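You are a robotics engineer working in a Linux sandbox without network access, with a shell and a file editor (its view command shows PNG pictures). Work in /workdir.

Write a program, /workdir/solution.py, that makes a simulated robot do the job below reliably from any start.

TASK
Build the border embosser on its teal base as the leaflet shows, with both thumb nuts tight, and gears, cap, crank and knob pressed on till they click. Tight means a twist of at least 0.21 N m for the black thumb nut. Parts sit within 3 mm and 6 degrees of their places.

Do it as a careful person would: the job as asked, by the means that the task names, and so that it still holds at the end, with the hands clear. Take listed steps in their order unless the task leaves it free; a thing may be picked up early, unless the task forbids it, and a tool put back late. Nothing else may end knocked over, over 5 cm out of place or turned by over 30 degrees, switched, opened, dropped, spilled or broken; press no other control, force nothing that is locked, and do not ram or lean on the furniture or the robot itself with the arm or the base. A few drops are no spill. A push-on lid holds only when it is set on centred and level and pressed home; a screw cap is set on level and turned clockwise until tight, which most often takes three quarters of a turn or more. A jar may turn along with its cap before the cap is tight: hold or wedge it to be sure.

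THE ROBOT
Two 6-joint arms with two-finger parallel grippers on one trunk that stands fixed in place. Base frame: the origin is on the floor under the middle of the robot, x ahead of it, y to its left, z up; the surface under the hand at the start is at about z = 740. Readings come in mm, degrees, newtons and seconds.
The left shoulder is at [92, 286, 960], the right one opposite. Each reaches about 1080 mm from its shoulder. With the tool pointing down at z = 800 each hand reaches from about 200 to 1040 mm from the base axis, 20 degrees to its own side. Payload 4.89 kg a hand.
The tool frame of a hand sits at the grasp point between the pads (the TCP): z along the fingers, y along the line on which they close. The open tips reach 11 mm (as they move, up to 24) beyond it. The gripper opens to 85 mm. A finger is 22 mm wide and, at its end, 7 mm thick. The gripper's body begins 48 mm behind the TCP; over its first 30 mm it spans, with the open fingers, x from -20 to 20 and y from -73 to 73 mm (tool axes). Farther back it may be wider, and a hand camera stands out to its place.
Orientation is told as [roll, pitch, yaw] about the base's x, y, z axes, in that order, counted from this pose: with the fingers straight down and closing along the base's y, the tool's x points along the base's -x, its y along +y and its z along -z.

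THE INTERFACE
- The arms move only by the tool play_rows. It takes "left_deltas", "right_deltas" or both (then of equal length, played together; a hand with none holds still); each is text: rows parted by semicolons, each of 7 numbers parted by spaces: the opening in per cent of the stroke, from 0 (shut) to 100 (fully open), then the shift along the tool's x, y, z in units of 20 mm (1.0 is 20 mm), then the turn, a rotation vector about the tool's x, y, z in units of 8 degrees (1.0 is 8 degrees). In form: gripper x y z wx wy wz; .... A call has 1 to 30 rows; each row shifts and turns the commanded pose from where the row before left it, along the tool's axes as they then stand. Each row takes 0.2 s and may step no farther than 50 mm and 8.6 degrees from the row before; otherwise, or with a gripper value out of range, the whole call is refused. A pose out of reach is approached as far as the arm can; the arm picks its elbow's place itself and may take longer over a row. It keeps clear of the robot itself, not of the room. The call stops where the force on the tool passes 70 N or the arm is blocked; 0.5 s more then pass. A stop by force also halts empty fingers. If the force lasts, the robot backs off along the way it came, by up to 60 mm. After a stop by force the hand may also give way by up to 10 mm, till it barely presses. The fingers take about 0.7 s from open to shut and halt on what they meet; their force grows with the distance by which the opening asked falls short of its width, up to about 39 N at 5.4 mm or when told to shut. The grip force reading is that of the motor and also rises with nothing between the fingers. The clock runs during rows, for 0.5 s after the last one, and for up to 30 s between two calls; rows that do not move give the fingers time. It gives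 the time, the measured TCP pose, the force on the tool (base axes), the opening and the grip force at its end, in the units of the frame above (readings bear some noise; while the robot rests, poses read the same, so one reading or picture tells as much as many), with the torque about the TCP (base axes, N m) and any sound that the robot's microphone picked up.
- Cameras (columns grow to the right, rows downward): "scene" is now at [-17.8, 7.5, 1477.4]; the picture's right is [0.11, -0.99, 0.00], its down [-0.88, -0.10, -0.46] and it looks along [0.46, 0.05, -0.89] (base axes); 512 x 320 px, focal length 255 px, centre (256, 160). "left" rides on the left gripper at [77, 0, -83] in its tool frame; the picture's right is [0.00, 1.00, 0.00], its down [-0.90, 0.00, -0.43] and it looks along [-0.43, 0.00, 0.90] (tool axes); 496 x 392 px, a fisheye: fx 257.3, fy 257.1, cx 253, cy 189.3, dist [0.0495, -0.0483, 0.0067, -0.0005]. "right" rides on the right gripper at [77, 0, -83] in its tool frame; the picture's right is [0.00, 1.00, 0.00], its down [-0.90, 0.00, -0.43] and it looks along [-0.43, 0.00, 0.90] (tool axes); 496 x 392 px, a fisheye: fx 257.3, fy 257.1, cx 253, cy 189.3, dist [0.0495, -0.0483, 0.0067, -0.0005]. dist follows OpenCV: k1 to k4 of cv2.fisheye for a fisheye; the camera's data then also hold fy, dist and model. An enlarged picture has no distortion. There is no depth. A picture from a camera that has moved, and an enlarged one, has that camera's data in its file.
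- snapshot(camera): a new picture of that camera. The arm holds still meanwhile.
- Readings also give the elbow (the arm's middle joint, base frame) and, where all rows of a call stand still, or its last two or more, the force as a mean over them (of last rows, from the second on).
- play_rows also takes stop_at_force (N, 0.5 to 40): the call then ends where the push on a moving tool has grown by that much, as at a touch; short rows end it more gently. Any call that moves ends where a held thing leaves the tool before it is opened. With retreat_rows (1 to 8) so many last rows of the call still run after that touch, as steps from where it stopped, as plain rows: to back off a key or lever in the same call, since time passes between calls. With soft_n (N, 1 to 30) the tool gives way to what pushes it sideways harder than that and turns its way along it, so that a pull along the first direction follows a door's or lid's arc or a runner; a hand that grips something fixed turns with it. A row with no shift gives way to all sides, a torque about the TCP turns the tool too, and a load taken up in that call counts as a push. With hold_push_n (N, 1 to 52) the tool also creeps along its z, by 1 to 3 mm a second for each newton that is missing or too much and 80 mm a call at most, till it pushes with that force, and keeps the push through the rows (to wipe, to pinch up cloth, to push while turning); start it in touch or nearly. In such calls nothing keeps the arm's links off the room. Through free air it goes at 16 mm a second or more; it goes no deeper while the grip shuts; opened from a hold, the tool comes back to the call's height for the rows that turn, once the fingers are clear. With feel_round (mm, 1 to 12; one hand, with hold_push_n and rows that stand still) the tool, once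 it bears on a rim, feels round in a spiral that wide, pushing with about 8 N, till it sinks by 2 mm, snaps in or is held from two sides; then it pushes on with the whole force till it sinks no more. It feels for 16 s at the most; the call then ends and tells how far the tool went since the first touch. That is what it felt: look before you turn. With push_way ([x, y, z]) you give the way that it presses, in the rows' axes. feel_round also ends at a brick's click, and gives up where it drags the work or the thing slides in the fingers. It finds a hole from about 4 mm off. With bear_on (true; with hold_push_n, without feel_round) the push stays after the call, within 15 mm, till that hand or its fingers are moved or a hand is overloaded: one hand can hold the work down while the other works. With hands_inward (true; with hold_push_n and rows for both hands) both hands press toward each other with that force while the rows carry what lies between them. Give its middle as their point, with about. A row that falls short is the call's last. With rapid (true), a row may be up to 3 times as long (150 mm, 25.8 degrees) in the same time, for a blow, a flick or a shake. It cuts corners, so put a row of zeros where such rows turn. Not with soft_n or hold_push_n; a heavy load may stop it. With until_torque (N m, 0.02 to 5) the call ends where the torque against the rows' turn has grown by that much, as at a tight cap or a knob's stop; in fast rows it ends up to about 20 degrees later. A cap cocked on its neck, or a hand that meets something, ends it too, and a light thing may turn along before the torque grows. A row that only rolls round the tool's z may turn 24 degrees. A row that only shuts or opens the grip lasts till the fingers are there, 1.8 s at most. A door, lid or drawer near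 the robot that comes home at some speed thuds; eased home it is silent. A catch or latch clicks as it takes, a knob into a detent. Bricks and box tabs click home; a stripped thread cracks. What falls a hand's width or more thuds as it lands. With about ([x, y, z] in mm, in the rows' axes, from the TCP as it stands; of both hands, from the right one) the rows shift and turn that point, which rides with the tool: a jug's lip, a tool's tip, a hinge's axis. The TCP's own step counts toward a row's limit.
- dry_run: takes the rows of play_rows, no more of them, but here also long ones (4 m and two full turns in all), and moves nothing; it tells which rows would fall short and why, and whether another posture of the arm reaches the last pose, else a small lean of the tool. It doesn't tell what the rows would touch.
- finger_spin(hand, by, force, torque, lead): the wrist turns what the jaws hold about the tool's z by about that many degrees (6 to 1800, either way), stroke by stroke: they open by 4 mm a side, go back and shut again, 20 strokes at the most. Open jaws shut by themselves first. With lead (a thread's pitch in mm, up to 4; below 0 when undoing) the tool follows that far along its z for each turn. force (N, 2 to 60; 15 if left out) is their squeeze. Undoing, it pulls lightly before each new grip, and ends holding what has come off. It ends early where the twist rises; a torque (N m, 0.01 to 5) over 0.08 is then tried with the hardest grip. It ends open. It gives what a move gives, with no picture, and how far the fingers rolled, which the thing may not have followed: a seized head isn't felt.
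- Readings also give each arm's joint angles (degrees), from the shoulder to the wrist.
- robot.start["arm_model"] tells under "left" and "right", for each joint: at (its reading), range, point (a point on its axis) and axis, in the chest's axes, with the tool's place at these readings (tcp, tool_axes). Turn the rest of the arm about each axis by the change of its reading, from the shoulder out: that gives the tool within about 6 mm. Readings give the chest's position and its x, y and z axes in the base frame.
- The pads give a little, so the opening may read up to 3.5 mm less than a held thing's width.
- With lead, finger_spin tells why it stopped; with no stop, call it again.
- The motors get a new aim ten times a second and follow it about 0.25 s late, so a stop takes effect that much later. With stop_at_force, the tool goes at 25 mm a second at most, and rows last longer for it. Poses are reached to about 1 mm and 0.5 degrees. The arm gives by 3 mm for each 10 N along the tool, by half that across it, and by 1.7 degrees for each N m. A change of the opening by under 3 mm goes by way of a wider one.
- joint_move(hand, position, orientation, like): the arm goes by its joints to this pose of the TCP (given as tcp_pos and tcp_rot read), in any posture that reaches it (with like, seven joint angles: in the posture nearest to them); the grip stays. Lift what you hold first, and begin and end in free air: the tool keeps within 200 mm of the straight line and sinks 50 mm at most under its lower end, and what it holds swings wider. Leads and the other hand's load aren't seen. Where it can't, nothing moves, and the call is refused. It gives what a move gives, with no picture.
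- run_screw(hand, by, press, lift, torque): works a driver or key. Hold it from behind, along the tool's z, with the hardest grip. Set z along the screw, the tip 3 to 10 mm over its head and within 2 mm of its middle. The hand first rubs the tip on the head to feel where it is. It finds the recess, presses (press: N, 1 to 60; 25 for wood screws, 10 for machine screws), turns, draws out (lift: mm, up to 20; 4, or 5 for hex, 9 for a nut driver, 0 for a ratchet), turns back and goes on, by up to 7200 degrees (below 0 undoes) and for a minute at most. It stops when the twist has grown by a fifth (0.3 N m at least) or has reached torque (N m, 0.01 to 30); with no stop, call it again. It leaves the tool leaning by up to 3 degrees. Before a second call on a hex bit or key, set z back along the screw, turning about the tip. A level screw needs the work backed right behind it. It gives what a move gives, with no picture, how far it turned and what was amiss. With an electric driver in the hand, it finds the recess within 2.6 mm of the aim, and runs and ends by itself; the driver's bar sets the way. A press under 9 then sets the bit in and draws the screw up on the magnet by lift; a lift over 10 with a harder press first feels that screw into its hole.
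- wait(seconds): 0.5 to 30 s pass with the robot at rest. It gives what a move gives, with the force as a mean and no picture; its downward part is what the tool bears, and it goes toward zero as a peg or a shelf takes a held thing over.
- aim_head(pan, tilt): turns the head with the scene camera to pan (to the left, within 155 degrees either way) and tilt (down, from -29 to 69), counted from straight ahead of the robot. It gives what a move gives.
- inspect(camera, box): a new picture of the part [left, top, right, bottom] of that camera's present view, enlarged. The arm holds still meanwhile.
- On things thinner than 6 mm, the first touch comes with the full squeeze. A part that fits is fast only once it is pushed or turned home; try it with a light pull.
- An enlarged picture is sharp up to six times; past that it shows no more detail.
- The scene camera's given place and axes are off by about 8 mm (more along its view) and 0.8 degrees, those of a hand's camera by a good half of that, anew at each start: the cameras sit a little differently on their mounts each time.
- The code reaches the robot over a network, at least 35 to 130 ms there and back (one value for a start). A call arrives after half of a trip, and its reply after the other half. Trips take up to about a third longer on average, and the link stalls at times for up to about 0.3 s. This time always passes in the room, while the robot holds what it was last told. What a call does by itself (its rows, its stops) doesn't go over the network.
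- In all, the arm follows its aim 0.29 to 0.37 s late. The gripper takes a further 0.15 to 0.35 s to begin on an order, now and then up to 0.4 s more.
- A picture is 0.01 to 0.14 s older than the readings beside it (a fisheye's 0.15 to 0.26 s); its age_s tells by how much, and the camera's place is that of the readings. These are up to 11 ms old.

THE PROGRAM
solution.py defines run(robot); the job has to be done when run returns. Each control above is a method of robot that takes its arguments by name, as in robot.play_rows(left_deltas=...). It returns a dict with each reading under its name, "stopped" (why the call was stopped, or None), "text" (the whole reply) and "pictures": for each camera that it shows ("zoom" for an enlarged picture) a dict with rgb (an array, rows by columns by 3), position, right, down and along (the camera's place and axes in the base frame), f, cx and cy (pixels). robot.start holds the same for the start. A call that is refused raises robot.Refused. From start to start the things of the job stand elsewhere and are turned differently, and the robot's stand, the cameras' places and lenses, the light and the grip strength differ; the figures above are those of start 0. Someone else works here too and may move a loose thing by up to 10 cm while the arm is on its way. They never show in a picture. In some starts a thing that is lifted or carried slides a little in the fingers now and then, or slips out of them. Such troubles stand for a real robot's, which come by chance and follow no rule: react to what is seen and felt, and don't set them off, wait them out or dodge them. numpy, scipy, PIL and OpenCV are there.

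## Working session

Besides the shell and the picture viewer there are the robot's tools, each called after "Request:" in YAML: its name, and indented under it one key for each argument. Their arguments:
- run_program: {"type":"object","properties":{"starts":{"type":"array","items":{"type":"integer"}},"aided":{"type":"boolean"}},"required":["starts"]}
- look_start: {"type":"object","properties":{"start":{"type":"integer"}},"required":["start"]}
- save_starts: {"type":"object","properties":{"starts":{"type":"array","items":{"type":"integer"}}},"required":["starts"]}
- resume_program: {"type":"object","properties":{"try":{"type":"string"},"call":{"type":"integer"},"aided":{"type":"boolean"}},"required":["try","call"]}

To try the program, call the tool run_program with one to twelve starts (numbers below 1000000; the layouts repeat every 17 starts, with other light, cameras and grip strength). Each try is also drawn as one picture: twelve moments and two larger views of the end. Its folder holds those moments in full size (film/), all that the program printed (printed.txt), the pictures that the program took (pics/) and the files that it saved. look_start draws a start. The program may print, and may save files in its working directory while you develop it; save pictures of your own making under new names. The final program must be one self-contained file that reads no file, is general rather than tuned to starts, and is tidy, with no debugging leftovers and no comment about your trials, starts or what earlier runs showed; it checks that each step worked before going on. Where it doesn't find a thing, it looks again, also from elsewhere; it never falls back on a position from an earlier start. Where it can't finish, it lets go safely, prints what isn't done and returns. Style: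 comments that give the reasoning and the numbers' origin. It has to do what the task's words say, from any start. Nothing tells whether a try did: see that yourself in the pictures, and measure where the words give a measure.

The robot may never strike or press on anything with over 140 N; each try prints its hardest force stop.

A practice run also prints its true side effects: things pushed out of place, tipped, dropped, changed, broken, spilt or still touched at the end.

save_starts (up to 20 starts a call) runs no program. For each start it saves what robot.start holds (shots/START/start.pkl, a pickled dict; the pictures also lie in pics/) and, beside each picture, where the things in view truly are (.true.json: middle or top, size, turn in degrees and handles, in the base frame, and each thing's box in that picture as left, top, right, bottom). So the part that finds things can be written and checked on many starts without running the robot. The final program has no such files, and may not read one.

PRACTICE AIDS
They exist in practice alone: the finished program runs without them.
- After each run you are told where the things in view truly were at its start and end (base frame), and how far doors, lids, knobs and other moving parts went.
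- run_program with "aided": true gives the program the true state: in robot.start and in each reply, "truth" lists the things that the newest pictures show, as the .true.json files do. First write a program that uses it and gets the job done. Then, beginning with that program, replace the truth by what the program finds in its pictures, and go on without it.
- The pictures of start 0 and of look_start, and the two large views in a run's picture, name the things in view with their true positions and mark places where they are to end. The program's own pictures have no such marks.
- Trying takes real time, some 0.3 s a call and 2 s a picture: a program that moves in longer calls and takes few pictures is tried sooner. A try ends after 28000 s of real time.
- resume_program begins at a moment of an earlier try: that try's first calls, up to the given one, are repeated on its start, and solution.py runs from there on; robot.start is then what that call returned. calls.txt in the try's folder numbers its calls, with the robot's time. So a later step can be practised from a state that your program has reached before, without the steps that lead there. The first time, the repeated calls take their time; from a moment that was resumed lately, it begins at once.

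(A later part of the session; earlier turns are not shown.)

```bash
cd /workdir && export OMP_NUM_THREADS=1 && grep -v '^ *$' runs/031_start145/printed.txt | sed -n '/black roller/,$p' | cut -c1-200 | head -70; ls runs/031_start145 | tr '\n' ' ' | cut -c1-2500; cat dev/k.py
```

```text
  506 k1 survey [('black roller', 1), ('brass roller', 1), ('bridge', 1), ('bush', 4), ('cap', 1), ('crank', 1), ('guide', 2), ('knob', 1), ('orange gear', 1), ('spacer', 2), ('thumb nut', 2), ('yello
  506 k1 === step 0 left bush in the base after call 96
  530 k2 examined bush [-230.   -147.16    7.41] 0 [('bush', array([0.09, 0.06, 0.14]), 0, 0.86, 0.84)]
  531 k2 plan right True 20.8 0 9.5 5 2.35
  534 k2   hover [0.16 0.24 0.02] 0.96
  538 k3   gripped 20.8 20.1 42.5 [ 0.81  0.3  -0.39] [-0.3  1.1  0.8]
  542 k3   in hand  [ 0.22 -0.11  0.18] -0.02 0.91 0.98 20.1
  550 k4   in hand  [-0.16  0.26 -0.12] 0.05 0.96 0.7 20.1
  555 k5   gate 9 [ 0.3   0.14 -0.09] [ 0.2 -0.3  0.3]
  566 k5   felt [ 0.1  -0.46  0.11]
  573 k5   in hand  [ 0.07  0.37 -0.  ] -0.07 0.94 0.71 20.1
  573 k6   seated? [ 0.07 -0.15  0.01] 0.14
  580 k6   in seat [-0.31 -0.07  0.37] 0.54 0.96 0.76 108.76
  580 k7 === step 1 right bush in the base after call 129
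  594 k8 examined bush [ -59.99 -201.09   18.38] 0 [('bush', array([ 0.44, -0.03,  0.15]), 0, 0.86, 0.85)]
  596 k8 plan right True 20.8 0 9.5 5 2.45
  599 k8   hover [-0.21  0.27 -0.02] 0.97
  604 k9   gripped 20.8 21.1 42.6 [-0.52  0.39  0.35] [ 0.9  0.9 -0.6]
  608 k9   in hand  [ 0.05 -0.07  0.  ] -0.03 0.95 0.92 21.1
  619 k10   in hand  [-0.03 -0.2  -0.04] 0.02 0.94 0.71 21.1
  623 k11   gate 9 [-0.42 -0.34 -0.05] [0.3 0.6 0.6]
  629 k11   in hand hidden
  629 k11   seated? [-0.25 -0.03  0.05] 0.34
  633 k11   in seat [-0.25 -0.26  0.19] 0.39 0.97 0.77 109.83
  633 k12 === step 2 far guide after call 163
  669 k13 examined guide [ -91.78 -281.2    35.25] 0 [('guide', array([0.02, 0.45, 0.14]), 0, 0.85, 0.97)]
  671 k13 plan right True 29.8 0 19.64 5 0.97
  676 k13   hover [ 0.04  0.14 -0.03] 0.9
  680 k14   gripped 29.8 30.1 42.0 [-0.51 -0.3  -0.58] [ 0.2 -0.2  0.6]
  686 k14   in hand  [-0.    0.04  0.08] -0.17 0.89 0.98 30.1
  696 k15   in hand  [-0.03 -0.21 -0.02] 0.01 0.9 0.96 30.1
  699 k16   gate 9 [-0.36  0.43  0.33] [-0.7  0.3  0.4]
  712 k16   in hand  [-0.3   0.39 -0.17] -0.17 0.87 0.98 30.1
  712 k17   seated? [0.79 0.35 0.1 ] 0.15
  721 k17   in seat [ 0.25  0.52 -0.02] 0.36 0.92 0.97 280.28
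  721 k18 === step 3 near guide after call 195
  742 k19 examined guide [-96.9  208.08  35.3 ] 0 [('guide', array([-0.24,  0.02,  0.01]), 1, 0.84, 0.95)]
  743 k19 plan left True 29.8 0 19.64 5 0.92
  748 k19   hover [0.47 0.41 0.03] 0.9
  754 k20   gripped 29.8 29.8 41.9 [-0.19 -0.24  0.78] [0.3 0.7 0.3]
  760 k20   in hand  [-0.15  0.31  0.12] -0.21 0.88 0.95 29.8
  769 k21   in hand  [-0.27  0.34 -0.15] -0.01 0.87 0.94 29.8
  772 k22   gate 9 [ 0.04  0.44 -0.27] [0.7 0.7 0. ]
  783 k22   in hand  [0.11 0.46 0.02] 0.34 0.88 0.95 29.8
  783 k23   seated? [0.34 0.15 0.12] 0.4
  790 k23   in seat [-0.1   0.38  0.14] 0.47 0.88 0.95 270.39
  791 k24 === step 4 brass roller after call 227
  806 k25 examined brass roller [-198.88  278.08   55.61] 0 [('brass roller', array([ 0.11, -0.01, -0.12]), 0, 0.86, 0.93)]
  812 k25 plan left True 7.7 0 79.36 5 0.82
  817 k25   hover [-0.03  0.19  0.03] 0.89
  821 k26   gripped 7.7 7.4 42.2 [-0.2   0.02  0.55] [-0.4 -0.7 -0.2]
  826 k26   in hand  [ 0.16  0.61 -0.  ] 0.18 0.88 0.81 7.4
  836 k27   in hand  [-0.13  0.41 -0.04] -0.21 0.9 0.54 7.4
  839 k28   gate 14 [-0.23  0.35 -0.13] [-0.8 -0.1 -2.6]
  850 k28   in hand  [0.18 0.48 0.05] -0.07 0.88 0.46 7.4
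  850 k29   seated? [-0.94 -0.05  0.22] 0.31
  859 k29   in seat [-0.58  0.24 -0.04] 0.1 0.84 0.65 162.06
  859 k30 === step 5 black roller after call 259
  878 k31 examined black roller [87.08 79.07 50.99] 0 [('black roller', array([ 0.19,  0.19, -0.02]), 0, 0.88, 0.97)]
  881 k31 plan left True 7.7 0 69.5 5 0.89
  887 k31   hover [0.05 0.11 0.03] 0.93
  891 k32   gripped 7.7 7.4 41.8 [-0.18 -0.17  0.07] [-0.4 -0.1  1.2]
  895 k32   in hand  [-0.34  0.48 -0.13] -0.24 0.89 0.88 7.4
      STOP 280 play_rows {} stopped in row 8 (left hand): the held thing left the tool; the commanded pose is now the measured one
  898 k33      heard: thud False
black roller: the left hand did not get there: stopped in row 8 (left hand): the held thing left the tool; the commanded pose is now the measured one
  898 k33 look round [ 52.    43.8  271.29]
  914 k34   marks 185 194
  914 k34 base [-0.23  0.2  -0.  ] -0.02
  922 k35   in seat [ 1.4  -0.14  9.93] 1.36 0.18 0.04 -199.77
calls.txt film film.png k001_update.pkl k002_update.pkl k003_hover.pkl k004_hand.pkl k005_hand.pkl k006_hand.pkl k007_seat.pkl k008_update.pkl k009_hover.pkl k010_hand.pkl k011_hand.pkl k012_seat.pkl k013_update.pkl k014_hover.pkl k015_hand.pkl k016_hand.pkl k017_hand.pkl k018_seat.pkl k019_update.pkl k020_hover.pkl k021_hand.pkl k022_hand.pkl k023_hand.pkl k024_seat.pkl k025_update.pkl k026_hover.pkl k027_hand.pkl k028_hand.pkl k029_hand.pkl k030_seat.pkl k031_update.pkl k032_hover.pkl k033_hand.pkl k034_update.pkl k035_base.pkl k036_seat.pkl k037_aloft.pkl k038_update.pkl k039_update.pkl k040_update.pkl k041_update.pkl k042_update.pkl k043_update.pkl k044_update.pkl k045_update.pkl k046_update.pkl k047_update.pkl k048_update.pkl k049_update.pkl k050_update.pkl k051_update.pkl k052_update.pkl k053_update.pkl k054_update.pkl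 k055_update.pkl k056_update.pkl k057_update.pkl k058_update.pkl k059_update.pkl k060_update.pkl k061_update.pkl k062_update.pkl k063_update.pkl k064_update.pkl k065_update.pkl k066_update.pkl k067_update.pkl k068_update.pkl k069_update.pkl k070_update.pkl k071_update.pkl k072_update.pkl k073_update.pkl k074_update.pkl k075_update.pkl k076_update.pkl k077_update.pkl k078_update.pkl k079_update.pkl k080_base.pkl k081_seat.pkl k082_aloft.pkl k083_update.pkl k084_update.pkl k085_update.pkl k086_update.pkl k087_update.pkl k088_update.pkl k089_update.pkl k090_update.pkl k091_update.pkl k092_update.pkl k093_update.pkl k094_update.pkl k095_update.pkl k096_update.pkl k097_update.pkl k098_update.pkl k099_update.pkl pics printed.txt solution.py state0.pkl state1.pkl state2.pkl state3.pkl state4.pkl state5.pkl 
"""k.py run idx... : kept views with overlay"""
from geo import *
def kept(run,i):
    f=glob.glob(f'/workdir/runs/{run}/k{int(i):03d}_*.pkl')[0]; tag,vs,p,*r=pickle.load(open(f,'rb')); kept.extra=r and r[0]
    return tag,[unpack(v) for v in vs],p and LP([p])[0]
if __name__=='__main__':
    ims=[]
    for a in sys.argv[1:]:
        if '_' in a: run=a; continue
        tag,vs,p=kept(run,a)
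        for v in vs:
            im=draw(v,[p] if p else LP(kept.extra['loose']) if kept.extra else [],1); im=cv2.resize(im,(400,400),interpolation=cv2.INTER_AREA) if im.shape[0]==im.shape[1] else cv2.resize(cv2.copyMakeBorder(im,0,max(im.shape)-im.shape[0],0,max(im.shape)-im.shape[1],0),(400,400)); cv2.putText(im,f'{a} {tag}',(3,12),0,.45,(255,0,0)); ims.append(im)
    mont(ims,'/workdir/tmp/s.png',4,1)
```

```bash
cd /workdir && cat src/15_kinds.py src/30_fit.py
```

```text
class Kind:
    """A sort of part. Its origin is the middle of its underside as it sits in the embosser.

    rests: the tilts from upright (about y, or a rotation vector) in which it lies on a level,
        in the order in which they are preferred for laying it down.
    leans: further tilts that it may have against an edge or on another part.
    grips: where the pads can hold it: the axis along which they close (None if it is round
        there), its width, and two corners of the area midway between the faces that they meet.
    period: the turn about z after which it looks the same; 0 if it is round.
    """

    def __init__(self, name, shape, rests, leans, grips, period=0, reversible=False):
        self.name, self.shape, self.grips = name, shape, grips
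        self.period, self.reversible = period, reversible
        self.rests, self.leans = ([turn(a if np.ndim(a) else a * Y) for a in tilts]
                                  for tilts in (rests, leans))
        self.colour = next((c for c in shape.colours if c != "steel"), "steel")
        areas = np.where(shape.round, np.pi * shape.r ** 2, 4 * shape.half[:, :2].prod(1))
        self.balance = np.average(shape.mid, 0, areas * shape.half[:, 2])

    @cached_property
    def orientations(self):
        """Each rest and lean at enough turns about the vertical that no edge is 3 mm off."""
        found = []
        for R in self.rests + self.leans:
            sweep = self.shape.reach * (1 if self.period else np.hypot(*R[:2, 2]))
            span = 180 if self.reversible or self.period == 180 and abs(R[2, 2]) > 0.99 else 360
            steps = max(1, round(np.radians(span) * min(sweep, max(32, 0.6 * sweep)) / 5.5))
            found += [turn(span * k / steps * Z) @ R for k in range(steps)]
        return found


def round_grip(width, z0, z1):
    return None, width, (0, 0, z0), (0, 0, z1)


def end_grip(length, half):
    return Z, length, (-half, -half, length / 2), (half, half, length / 2)


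def roller(name, colour, length):
    shape = Shape([cone(0, 13, 3.87), cone(13, 58, 15.55, colour=colour), cone(58, length, 3.87)],
                  [(0.7, 3.8), (13.7, 15.3), (57.6, 15.3), (58, 3.87), (length - 1.1, 3.8)],
                  "steel")
    return Kind(name, shape, (90, 0), (78, 103),
                [round_grip(7.7, 59, length - 1), round_grip(31.1, 14, 57)])


def gear(colour):
    # The solid reaches to the teeth's tips; the rings follow their roots, the hub and the bore.
    shape = Shape([cone(1.5, 8.5, 17.6, outline=False), cone(0, 10, 14.2, outline=False),
                   cone(10, 16, 8.82)],
                  [(0, 14.2), (10, 14.2), (10, 8.9), (15.9, 8.85), (15.7, 4.2), (0, 5.3)], colour)
    return Kind(f"{colour} gear", shape, (0, 90, 147, 180), (18, 36, 60, 165),
                [round_grip(17.6, 10, 16), round_grip(34.6, 2, 8), end_grip(16, 6)])


BUSH = Kind("bush", Shape(
    [cone(0, 9, 5.85), cone(9, 15, 10.42)],
    [(0, 4.3), (0.3, 5.6), (9, 5.85), (9.3, 10.4), (15.05, 10.2), (15.05, 5.43)], "bronze"),
    (0, 63, 90, 180), (20, 42, 120, 155),
    [round_grip(20.8, 9, 15), round_grip(11.7, 1, 9), end_grip(15, 3.5)])
GUIDE = Kind("guide", Shape(
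    [box(-14.87, 14.87, -5.9, 5.9, 0, 16), box(-14.87, -1.23, -5.9, 5.9, 16, 48.6),
     box(1.23, 14.87, -5.9, 5.9, 16, 48.6)], (), "white"),
    (0, 90 * X, 90, 180), (76 * X, 104 * X),
    [(Y, 11.9, (-14, 0, 1), (14, 0, 48)), (X, 29.8, (0, -5, 1), (0, 5, 48)),
     (Z, 48.6, (-14, -5, 24.3), (14, 5, 24.3))], 180)
BRASS_ROLLER = roller("brass roller", "brass", 111)
BLACK_ROLLER = roller("black roller", "black", 102)
SPACER = Kind("spacer", Shape(
    [cone(0, 52, 8.85)], [(0, 8.72), (0, 5.41), (52, 8.72), (52, 5.41)], "steel"),
    (0, 90), (70, 110), [round_grip(17.7, 1, 51), end_grip(52, 6)], reversible=True)
BRIDGE = Kind("bridge", Shape(
    [box(-19, 19, -86, 86, 0, 10)],
    [(10, r, 0, side * y) for r, y in ((6.17, SHAFT_Y), (4.54, POST_Y)) for side in (1, -1)],
    "teal"),
    (0,), (), [(X, 38, (0, -14, 0.5), (0, 14, 8))], 360)
NUT = Kind("thumb nut", Shape(
    [cone(0, 6, 7.9), cone(6, 18.2, 14.2)],
    [(0, 7.8), (0, 5.3), (6, 7.9), (6.7, 14.1), (17.6, 14), (18.25, 4.25)], "black"),
    (0, 44, 90, 180), (20, 68, 120, 158), [round_grip(28.3, 6.5, 17.8), end_grip(18.2, 5)])
ORANGE_GEAR, YELLOW_GEAR = gear("orange"), gear("yellow")
CAP = Kind("cap", Shape(
    [cone(0, 10.8, 7.93), cone(10.8, 12, 7.9, 6.8, outline=False)],
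    [(0, 7.87), (0, 4.6), (10.7, 7.95)], "black"),
    (0, 90, 180), (35, 65, 130), [round_grip(15.8, 0.5, 11), end_grip(12, 4.5)])
PIN_X = 52.0
CRANK = Kind("crank", Shape(
    [cone(0, 25, 8.87), box(7, 58.5, -5.92, 5.92, 18.3, 25), cone(25, 41, 2.95, x=PIN_X)],
    [(0, 8.87), (0, 5.3), (25, 8.87), (25, 2.95, PIN_X, 0), (40.6, 2.7, PIN_X, 0)], "steel"),
    (20, 0, turn_vector(turn(3 * Y) @ turn(90 * X)), turn_vector(turn(3 * Y) @ turn(-90 * X)), 162),
    (8, 33), [round_grip(17.7, 1, 24), (Y, 11.9, (12, 0, 18.5), (56, 0, 24.5)), end_grip(25, 6),
              (X, 67.4, (24.8, -5, 18.5), (24.8, 5, 24.5))], 360)
KNOB = Kind("knob", Shape(
    [cone(0, 18, 8.9), cone(18, 22.5, 8.9, 10.3), cone(22.5, 29, 10.3, 10.95),
     cone(29, 32.3, 10.9, 10, outline=False), cone(32.3, 34.6, 10, 6.8, outline=False)],
    [(0, 8.85), (0, 4)], "red", bulge=(29.3, 5.6, 5.35)),
    (0, 86, 180), (25, 60, 110),
    [round_grip(21.9, 25, 31), round_grip(17.8, 1, 17), end_grip(34.6, 5)])


# ---------------------------------------------------------------------------------------------
# Finding parts: shapes are laid over the pictures, and moved till edges and colours agree
# ---------------------------------------------------------------------------------------------

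class Part(Body):
    def __init__(self, kind, pose):
        super().__init__(kind.shape, pose)
        self.kind = kind
        self.score = self.edge_score = self.sharp = self.coloured = self.distinct = 0.0

    @property
    def lowest(self):
        return self.pose(self.shape.hull)[:, 2].min()

    def overlaps(self, other, depth=3):
        if np.linalg.norm(self.centre - other.centre) > self.shape.reach + other.shape.reach:
            return False
        return any(a.shape.distance(a.pose.local(b.pose(b.shape.core))).min() < 1 - depth / 2
                   for a, b in ((self, other), (other, self)))


class Silhouette(Body):
    """Hides all that falls on it in a picture, in front or behind, for that is explained."""

    def hides(self, eye, points, shrink=None):
        return super().hides(eye, 2 * points - eye, -0.8)


def in_the_way(view, body, others):
    """Those of the others, and of the fingers, that could hide some of the body."""
    way = body.centre - view.eye
    near = []
    for other in others:
        share = np.clip((other.centre - view.eye) @ way / (way @ way), 0, 1.2)
        off = np.linalg.norm(view.eye + share * way - other.centre)
        if other is not body and off < other.shape.reach + body.shape.reach:
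            near.append(other)
    return near + view.blockers


def unhidden(view, points, blockers, shrink=0.4):
    seen = view.inside(view.project(points))
    for blocker in blockers:
        seen &= ~blocker.hides(view.eye, points, shrink)
    return seen


def seen_edges(view, body, blockers=None):
    points, tangents = body.shape.edges(body.pose.local(view.eye))
    points, tangents = body.pose(points), tangents @ body.pose.R.T
    if blockers is None:
        return points, tangents
    seen = unhidden(view, points, blockers)
    return points[seen], tangents[seen]


def seen_faces(view, body, blockers=None):
    """Points spread evenly over the body's picture, their materials, and the area of each."""
    cell = body.shape.cell
    corners = view.project(body.pose(body.shape.hull))
    step = cell / view.pixel_size(body.centre)
    lo, hi = np.maximum(corners.min(0), -view.size), np.minimum(corners.max(0), 2 * view.size)
    pixels = np.stack(np.meshgrid(*map(np.arange, lo + step / 2, hi, (step, step))), -1)
    rays = view.rays(pixels.reshape(-1, 2))
    depths = body.shape.hits(body.pose.local(view.eye), body.pose.local(view.eye + rays), 0.6)
    hit = np.isfinite(depths.min(1))
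    points = view.eye + rays[hit] * depths[hit].min(1, keepdims=True)
    colours = np.array(body.shape.colours)[depths[hit].argmin(1)]
    own = body.kind.colour
    # Close to the camera, the hand keeps the light off.
    if f"lit {own}" in COLOURS and np.linalg.norm(body.centre - view.eye) > 175:
        up = body.shape.distance(body.pose.local(points + 2 * Z)) > 1
        colours = np.where(up & (colours == own), f"lit {own}", colours)
    if blockers is not None:
        seen = unhidden(view, points, blockers)
        points, colours = points[seen], colours[seen]
    return points, colours, cell ** 2


# A millimetre of edge that is found counts as much as this many square millimetres of colour.
AREA_PER_EDGE = 6.0
# An edge of the shape that is not in the picture counts against it by this share.
MISSING_EDGE = 0.35


def edge_lengths(view, body, points, tangents):
    return body.shape.step * np.linalg.norm(np.cross(tangents, unit(points - view.eye)), axis=1)


def looked_up(image, pixels, shifts, layers=0):
    """The image's values at the pixels, for each shift."""
    height, width = image.shape[-2:]
    at, by = (np.rint(p).astype(np.intp) @ (1, width) for p in (pixels, shifts))
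    return image.take(at + layers * height * width + by[:, None], mode="clip")


def edge_support(view, points, tangents, shifts, tolerance):
    """For each shift and point, from 0 to 1: is there an edge that runs the same way?"""
    normals = view.normals(points, tangents)
    layers = np.rint(np.degrees(np.arctan2(normals[:, 1], normals[:, 0])) / 22.5).astype(int) % 8
    far = looked_up(view.edge_distance, view.project(points), shifts, layers)
    return cv2.LUT(far, np.exp(-0.5 * (np.arange(256, dtype=np.float32) / (4 * tolerance)) ** 2))


def agreement(view, body, shifts, tolerance, blockers=None):
    """How well the body agrees with the picture when moved across it by each shift (px)."""
    points, tangents = seen_edges(view, body, blockers)
    total = np.zeros(len(shifts))
    if len(points):
        support = edge_support(view, points, tangents, shifts,
                               float(max(tolerance / view.pixel_size(body.centre), 1.5)))
        lengths = edge_lengths(view, body, points, tangents).astype(np.float32)
        total += (support - MISSING_EDGE) @ lengths
    points, colours, area = seen_faces(view, body, blockers)
    for colour in set(colours):
        pixels = view.project(points[colours == colour])
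        evidence = looked_up(view.speaks_for(colour), pixels / 2, shifts / 2)
        total += evidence.sum(1) * area / AREA_PER_EDGE
    return total


def square_of_shifts(reach, step):
    steps = np.arange(-(reach // step), reach // step + 1) * step
    return np.stack(np.meshgrid(steps, steps), -1).reshape(-1, 2)


def judge(part, views, others):
    """Sets the part's score, the share of its edges that are found (sharp), and the shares of
    its faces that have its colour (coloured) and differ from what is behind (distinct)."""
    scores, found, length, faces = [], 0, 1e-6, []
    for view in views:
        blockers = in_the_way(view, part, others)
        points, tangents = seen_edges(view, part, blockers)
        if len(points) < 8:
            continue
        size = view.pixel_size(part.centre)
        edges, normals, contrast = view.find_edges(points, tangents, max(1.5, 0.8 / size))
        miss = ((edges - view.project(points)) * normals).sum(1) / max(1.0, 0.45 / size)
        support = np.exp(-0.5 * miss ** 2) * np.clip((contrast - 1.5) / 5, 0, 1)
        lengths = edge_lengths(view, part, points, tangents)
        x, y = np.rint(view.project(points)).astype(int).T
        lengths[view.board_rim[y, x] & (abs(tangents[:, :2]).max(1) > 0.96)] *= 0.15
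        score = (support - MISSING_EDGE) @ lengths
        found, length = found + support @ lengths, length + lengths.sum()
        points, colours, area = seen_faces(view, part, blockers)
        for colour in set(colours):
            x, y = (view.project(points[colours == colour]) / 2).astype(int).T
            evidence = view.speaks_for(colour)[y, x].astype(float)
            score += evidence.sum() * area / AREA_PER_EDGE
            faces.append(evidence)
        scores.append(score)
    part.score = sum(scores) / max(len(scores), 1)
    part.edge_score = (found - MISSING_EDGE * length) / max(len(scores), 1)
    faces = np.concatenate(faces + [[-1]])
    part.sharp = found / length
    part.coloured, part.distinct = (faces > -0.5).mean(), (faces > 0.4).mean()
    return part


def pose_step(sightings, about, stiffness, pull=np.zeros(6)):
    """The small motion that brings model edges onto the edges found; the stiffness holds each
    of its shifts and turns near pull."""
    rows, misses, scales = [], [], []
    for view, reach, points, found, normals, contrast in sightings:
        use = contrast > 3
        points, found, normals = points[use], found[use], normals[use]
        q = view.pose.local(points)
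        slope = np.column_stack([normals, -(normals * q[:, :2]).sum(1) / q[:, 2]])
        slope = (slope * view.f / q[:, 2:]) @ view.pose.R.T
        rows.append(np.hstack([slope, np.radians(np.cross(points - about, slope))]))
        misses.append(((found - view.project(points)) * normals).sum(1))
        scales.append(max(0.5, reach / 3) * np.sqrt(1 + 8 / contrast[use]))
    rows, misses, scales = map(np.concatenate, (rows, misses, scales))
    step = np.zeros(6)
    for leniency in (4, 2, 2, 2):
        # Neighbouring points err alike, hence the small weight; far-off ones count less still.
        far_off = (misses - rows @ step) / (leniency * scales)
        weights = 0.25 / scales ** 2 / (1 + far_off ** 2) ** 2
        step = np.linalg.solve(rows.T * weights @ rows + stiffness,
                               rows.T @ (weights * misses) + stiffness @ pull)
    return Pose().turned(step[3:], about).shifted(step[:3])


def springs(shifts, turns, R=np.eye(3)):
    """The stiffness that goes with these spreads along and about the axes R."""
    frame = np.kron(np.eye(2), R)
    return frame @ np.diag(1 / np.r_[shifts, turns] ** 2.0) @ frame.T


RESTING = springs((5, 5, 0.1), (0.3, 0.3, 15))
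FREE = springs((5, 5, 4), (12, 12, 15))


def fit(part, views, others, stiffness, reaches=(2.5, 1.8, 1.2, 0.8, 0.6), prior=None, pivot=None):
    """The part moved till its edges lie on those of the pictures. The stiffness holds it near
    the prior pose; it acts on the pivot, a point of the part."""
    part, prior = Part(part.kind, part.pose), prior or part.pose
    pivot = part.shape.centre if pivot is None else pivot
    blockers = [in_the_way(view, part, others) for view in views]
    for reach in reaches:
        sightings = []
        for view, near in zip(views, blockers):
            points, tangents = seen_edges(view, part, near)
            pixels = max(1.5, reach / view.pixel_size(part.centre))
            if len(points) >= 8:
                sightings.append((view, pixels, points, *view.find_edges(points, tangents, pixels)))
        if sightings:
            about = part.pose(pivot)
            pull = np.r_[prior(pivot) - about, turn_vector(prior.R @ part.pose.R.T)]
            part.pose = pose_step(sightings, about, stiffness, pull) @ part.pose
    return judge(part, views, others)


def best_of(parts):
    return max(parts, key=lambda part: part.score)


def share_in_sight(view, part, others):
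    points, _ = seen_edges(view, part)
    return unhidden(view, points, in_the_way(view, part, others)).mean()


def resting(kind, R, place, level):
    """The part turned by R, with its middle over place and its lowest point on the level."""
    t = place - R @ kind.shape.centre
    return Part(kind, Pose(R, (t[0], t[1], level - (kind.shape.hull @ R[2]).min())))


def levels_near(part):
    """The heights of what may bear the part: the table, the board or the base."""
    return sorted(set(ground(part.centre + 1.3 * (part.pose(part.shape.hull) - part.centre))))


def on_sight_line(view, pixel, kind, R, level):
    height = resting(kind, R, np.zeros(3), level).centre[2]
    return resting(kind, R, view.on_level(pixel, height), level)


def misfit(part, others):
    """By how much the part would float or sink into what is round it."""
    gap = clearance(part.pose(part.shape.skin)[None], 0, others)[0]
    return max(abs(gap) - 1, 0)


def fit_loose(part, views, others):
    """Fits a part that lies about. The pictures tell a small part's tilt only to a few degrees,
    so a plain rest on the level is preferred wherever it fits nearly as well."""
    part = fit(part, views, others[1:], FREE)
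    options = [part]
    for rest in part.kind.rests:
        R = part.pose.R
        if part.kind.period:
            down = min((rest[2], rest[2] * (-1, -1, 1))[:360 // part.kind.period],
                       key=lambda way: -way @ R[2])
        else:
            down = np.r_[unit(R[2, :2] + 1e-6) * np.hypot(*rest[2, :2]), rest[2, 2]]
        off = angle_between(down, R[2])
        if off < 14:
            R = turn(off * unit(np.cross(R @ down, Z))) @ R
            level = min(levels_near(part), key=lambda z: abs(z - part.lowest))
            options.append(fit(resting(part.kind, R, part.centre, level), views, others[1:],
                               RESTING, (1.2, 0.8, 0.6)))
            options[-1].score += 0.07 * abs(options[-1].score)
    for option in options:
        option.score -= 6 * misfit(option, others)
    return best_of(options)


def shortlist(guesses):
    """The three best guesses, and the best at each tilt, as the first match tells tilts badly."""
    guesses, tilts = sorted(guesses, key=lambda guess: -guess.score), set()
    for k, guess in enumerate(guesses):
        tilt = tuple(guess.pose.R[2, 1:].round(2))
        if (k < 3 or tilt not in tilts) and guess.score > max(8, 0.6 * guesses[0].score):
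            yield guess
        tilts.add(tilt)


def search(kind, view, pixels, views, others):
    """The best ways in which a part of this kind can lie with its middle on one of the pixels."""
    middle, guesses = pixels.mean(0), []
    level = ground(view.on_level(middle, BOARD_TOP))
    for R in kind.orientations:
        totals = agreement(view, on_sight_line(view, middle, kind, R, level), pixels - middle, 1.3)
        guesses.append(on_sight_line(view, pixels[totals.argmax()], kind, R, level))
        guesses[-1].score = totals.max()
    return [fit_loose(on_sight_line(view, view.project(guess.centre), kind, guess.pose.R, level),
                      views, others)
            for guess in shortlist(guesses) for level in levels_near(guess)]


def search_bridge(view, views, others):
    """The bridge is too long for the plain search, but it is the only teal thing off the base.
    One of its ends may be out of the picture, so it is laid against each end of the patch."""
    teal = ndimage.binary_opening(view.speaks_for("teal") > 0.5, iterations=2)
    labels, count = ndimage.label(teal)
    found = []
    for patch, level in itertools.product(range(1, count + 1), (0, BOARD_TOP, BRIDGE_START.t[2])):
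        spots = view.on_level(view.grid(2)[labels == patch], level + BRIDGE.shape.height)
        (x, y), sides, angle = cv2.minAreaRect(spots[:, :2].astype(np.float32))
        if min(sides) < 25 or max(sides) < 90:
            continue
        # Its two ends look alike; it is taken to have turned the shorter way.
        R = turn(wrap(angle + 90 * (sides[0] > sides[1]), 180) * Z)
        for side in (1, -1):
            place = (x, y, 0) + side * (BRIDGE.shape.half[0, 1] - max(sides) / 2) * R[:, 1]
            part = fit(resting(BRIDGE, R, place, level), views, others[1:], FREE, (9, 6, 4, 4))
            found.append(fit_loose(part, views, others))
    return found


def search_aloft(kind, views, others):
    """Looks for a part that has fallen on what is built, and so may lie at any height and tilt:
    round the free spots that show the most of its colour in all views."""
    shape, found = kind.shape, []
    spots = np.array(list(itertools.product(*map(spread, (*BASE[::2], BASE_TOP), (*BASE[1::2], 150),
                                                 (3, 3, 3)))))
    gaps = clearance(spots[:, None], 0, others)
    spots = spots[(gaps > 3) & (gaps < min(shape.reach, 29))]
    worth = np.ones(len(spots))
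    for view in views:
        blur = 0.25 * shape.reach / view.pixel_size(spots.mean(0))
        evidence = cv2.GaussianBlur(view.speaks_for(kind.colour), (0, 0), min(blur, 12))
        pixels = view.project(spots)
        seen = view.inside(pixels)
        x, y = (pixels[seen] / 2).astype(int).T
        worth[~seen], worth[seen] = -1, np.minimum(worth[seen], evidence[y, x])
    for _ in range(6):
        spot = spots[worth.argmax()]
        worth[np.linalg.norm(spots - spot, axis=1) < 0.7 * shape.reach] = -1
        guesses = [Part(kind, Pose(R, spot - R @ shape.centre)) for R in kind.orientations]
        moves = 1.5 * np.array(list(itertools.product(range(-4, 5), repeat=3)))
        for guess in guesses:
            totals = sum(agreement(v, guess, v.project(spot + moves) - v.project(spot), 1.3)
                         for v in views)
            guess.pose, guess.score = guess.pose.shifted(moves[totals.argmax()]), totals.max()
        found += [fit(guess, views, others[1:], FREE) for guess in shortlist(guesses)]
    parts = [body for body in others if body not in FIXTURES]
    return [part for part in found if not any(part.overlaps(p) for p in parts)]


def blobs(view, known):
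    """The patches of the picture that neither the bare table nor the known bodies explain."""
    pixels = view.grid(2)
    far = (view.eye + 2000 * view.rays(pixels)).reshape(-1, 3)
    edges = cv2.dilate(view.creases[0].astype(np.uint8), np.ones((2, 2)))[::2, ::2]
    rim, (lines, covered) = view.board_rim[::2, ::2], np.zeros((2, *edges.shape), np.uint8)
    for body in FIXTURES[2:-1] + known:
        corners = view.project(body.pose(body.shape.hull)) / 2
        outline = cv2.convexHull(corners.clip(-999, 999).astype(np.int32))
        cv2.polylines(lines, [outline], True, 1, 5)
        if body not in LEVELS:
            cv2.fillConvexPoly(lines, outline, 1)
            if isinstance(body, Part):
                cv2.fillConvexPoly(covered, outline, 1)
                cv2.polylines(covered, [outline], True, 1, 3)
    coloured = np.maximum.reduce([view.speaks_for(colour)
                                  for colour in ("bronze", "yellow", "red", "black", "white")])
    coloured = cv2.morphologyEx((coloured > 0.5).astype(np.uint8), cv2.MORPH_OPEN, np.ones((4, 4)))
    mask = (edges & ~lines & ~rim | coloured & ~covered) & view.over_table
    mask[view.blockers[0].hides(view.eye, far, -2).reshape(mask.shape)] = 0
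    size = 2 * view.pixel_size(view.on_level(view.centre, 0))
    disc = cv2.getStructuringElement(cv2.MORPH_ELLIPSE, (int(8 / size) | 1,) * 2)
    # The board's rim may be what closes a part's outline.
    closed = cv2.morphologyEx(mask, cv2.MORPH_CLOSE, disc) > 0
    solid = ndimage.binary_fill_holes(closed | rim) & (closed | ~rim)
    solid = cv2.morphologyEx(solid.astype(np.uint8), cv2.MORPH_OPEN, disc)
    labels, count = ndimage.label(cv2.dilate(solid, disc))
    # The smallest part, the cap, covers 190 square mm.
    return [labels == k for k in range(1, count + 1) if solid[labels == k].sum() * size ** 2 > 70]


def candidates(kinds, view, views, known):
    """All that the view's unexplained patches could be."""
    found = search_bridge(view, views, FIXTURES + known) if BRIDGE in kinds else []
    for patch in blobs(view, known):
        pixels = view.grid(2)[patch]
        spot = view.on_level(pixels.mean(0), BOARD_TOP)
        seeing = [v for v in views if v.inside(v.project(spot), -20)]
        size = 2 * view.pixel_size(spot)
        if size < 1.2:
            pixels = pixels[(pixels // 2 % round(1.6 / size + 0.01) == 0).all(1)]
        for kind in kinds:
            colour = f"lit {kind.colour}" if kind.colour in ("bronze", "brass") else kind.colour
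            plain = kind.colour in ("steel", "white", "bronze", "brass")
            fitting = (view.speaks_for(colour)[patch] > (-0.3 if plain else 0.3)).sum() * size ** 2
            # A part shows at least about a third of its area in its own colour.
            enough = max(250 if colour == "steel" else 60, 0.25 * kind.shape.reach ** 2)
            if fitting > enough and kind is not BRIDGE:
                found += search(kind, view, pixels, seeing, FIXTURES + known)
    return found


def convincing(part, sharp=0.45):
    """Shadows have edges too, and steel's colour: with few edges, a part has to stand out."""
    return (part.sharp > sharp and part.sharp + part.distinct > 0.76 and part.score > 25
            and part.coloured > (0.3 if part.sharp > 0.8 else 0.6))


def find_parts(kinds, leading, views, known, guesses=()):
    """Looks for these kinds in the leading views, and checks them against all views. The best
    candidates that leave each other room win. Steel and white are much like the table, so they
    are looked for where nothing else was; a second round finds what stood next to something."""
    chosen, found = [], list(guesses)
    for pale in (False, True) * 2:
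        sort = [kind for kind in kinds if (kind.colour in ("steel", "white")) == pale]
        found += [p for view in leading for p in candidates(sort, view, views, known + chosen)]
        for part in sorted((p for p in found if p.kind in sort), key=lambda p: -p.score * p.sharp):
            if convincing(part) and not any(part.overlaps(p) for p in known + chosen):
                others = FIXTURES[1:] + [Silhouette(p.shape, p.pose) for p in known + chosen]
                enough = 0.4 if part.kind is BRIDGE else 0.6
                if (max(share_in_sight(v, part, others) for v in views) > enough
                        and convincing(judge(part, views, others))):
                    chosen.append(part)
    return chosen


def find_in_hand(view, tool, tip, load, others, pushed):
    """The part in the hand. The pads hold it across, so it can only slide down between them and
    swivel about the line on which they close. The camera lies in that same plane and tells
    depth badly, so the plainest account is preferred. Only a part that was pushed can rise."""
    def guess(slide, swivel):
        pose = (tool @ load.pose).shifted(-slide * Z)
        top = np.clip(tool.local(pose(load.shape.hull))[:, 2].min(), tip - 37, tip)
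        pads = tool((top + tip) / 2 * Z)
        part = Part(load.kind, pose.turned(swivel * tool.R[:, 1], pads))
        part.pivot = part.pose.local(pads)
        score = agreement(view, part, np.zeros((1, 2)), 1.0, view.blockers)[0]
        part.score = score if top < tip - 1 else 0.0
        return part

    options = []
    slides, swivels = np.arange(-14 if pushed else 2, 36, 2), np.r_[-75:-30:7, -30:31:3, 37:76:7]
    for ways, across, down, swivel, worth in (
            ([(0, 0)], 0.3, 0.3, 0.4, 1),
            (itertools.product(slides, [0]), 0.2, 2, 0.4, 0.94),
            (itertools.product([0], swivels), 0.2, 0.2, 4, 0.92),
            (itertools.product(slides, swivels), 0.3, 3, 5, 0.84)):
        stiffness = springs((across, 0.8, down), (1, swivel, 1), tool.R)
        for part in sorted(itertools.starmap(guess, ways), key=lambda part: -part.score)[:4]:
            part = fit(part, [view], others, stiffness, (1.8, 1.2, 0.8, 0.6), pivot=part.pivot)
            # Metal mirrors the fingers and the base here, so edges count more than colour.
            part.score = worth * (0.75 * part.edge_score + 0.25 * part.score)
            options.append(part)
    return best_of(options)
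```

```bash
cd /workdir && export OMP_NUM_THREADS=1 && grep -v '^ *$' runs/031_start145/printed.txt | sed -n '/look round/,$p' | cut -c1-220 | head -60; cd dev && python3 k.py 031_start145 34 37 38 39 40 43 44 45
```

```text
  898 k33 look round [ 52.    43.8  271.29]
  914 k34   marks 185 194
  914 k34 base [-0.23  0.2  -0.  ] -0.02
  922 k35   in seat [ 1.4  -0.14  9.93] 1.36 0.18 0.04 -199.77
  942 k37 fallen []
 1200 k43 examined black roller [98.45 78.26 14.72] 114 []
 1219 k44 examined black roller [98.45 78.26 14.72] 114 []
 1219 k44 look round [98.45 78.26 14.72]
 1477 k51 examined black roller [97.9  78.27 13.26] 111 []
 1496 k52 examined black roller [97.9  78.27 13.26] 111 []
 1496 k52 look round [97.9  78.27 13.26]
 1524 k54 examined black roller [95.75 78.12 17.84] 102 []
 1542 k55 examined black roller [95.75 78.12 17.84] 102 []
 1542 k55 look round [95.75 78.12 17.84]
 1571 k57 examined black roller [96.16 78.29 15.71] 104 []
 1588 k58 examined black roller [96.16 78.29 15.71] 104 []
 1588 k58 look round [96.16 78.29 15.71]
 1670 k61 examined black roller [99.45 78.35 15.65] 111 []
 1686 k62 examined black roller [99.45 78.35 15.65] 111 []
 1686 k62 look round [99.45 78.35 15.65]
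 1714 k64 examined black roller [96.08 78.27 16.87] 102 []
 1729 k65 examined black roller [96.08 78.27 16.87] 102 []
 1729 k65 look round [96.08 78.27 16.87]
 1757 k67 examined black roller [95.98 78.09 17.54] 102 []
 1773 k68 examined black roller [95.98 78.09 17.54] 102 []
 1773 k68 look round [95.98 78.09 17.54]
 1802 k70 examined black roller [96.33 78.23 15.68] 102 []
 1820 k71 examined black roller [96.33 78.23 15.68] 102 []
 1820 k71 look round [96.33 78.23 15.68]
black roller: no black roller is to be seen
 2127 k78 look round [  -3.64 -179.99  275.19]
 2152 k79   marks 191 195
 2152 k79 base [ 0.02  0.28 -0.  ] 0.01
 2166 k80   in seat [ 0.88  0.97 11.51] 1.58 0.18 0.04 -202.8
 2186 k82 fallen []
 2426 k88 examined black roller [98.61 78.08 14.41] 113 []
 2440 k89 examined black roller [98.61 78.08 14.41] 113 []
 2440 k89 look round [98.61 78.08 14.41]
 2468 k91 examined black roller [95.91 78.13 17.64] 102 []
 2487 k92 examined black roller [95.91 78.13 17.64] 102 []
 2487 k92 look round [95.91 78.13 17.64]
black roller: no black roller is to be seen
Stopped: the black roller could not be put in.
 2728 k99 Traceback (most recent call last):
  File "solution.py", line 2776, in run
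    step()
    ~~~~^^
  File "solution.py", line 2761, in work
    self.see_through(seat)
    ~~~~~~~~~~~~~~~~^^^^^^
  File "solution.py", line 2753, in see_through
    raise Trouble(f"the {seat.name} could not be put in")
<run_path>.Trouble: the black roller could not be put in
Not done: black roller, left spacer, right spacer, bridge, left bush in the bridge, right bush in the bridge, left thumb nut, right thumb nut, orange gear, yellow gear, cap, crank, knob.
```

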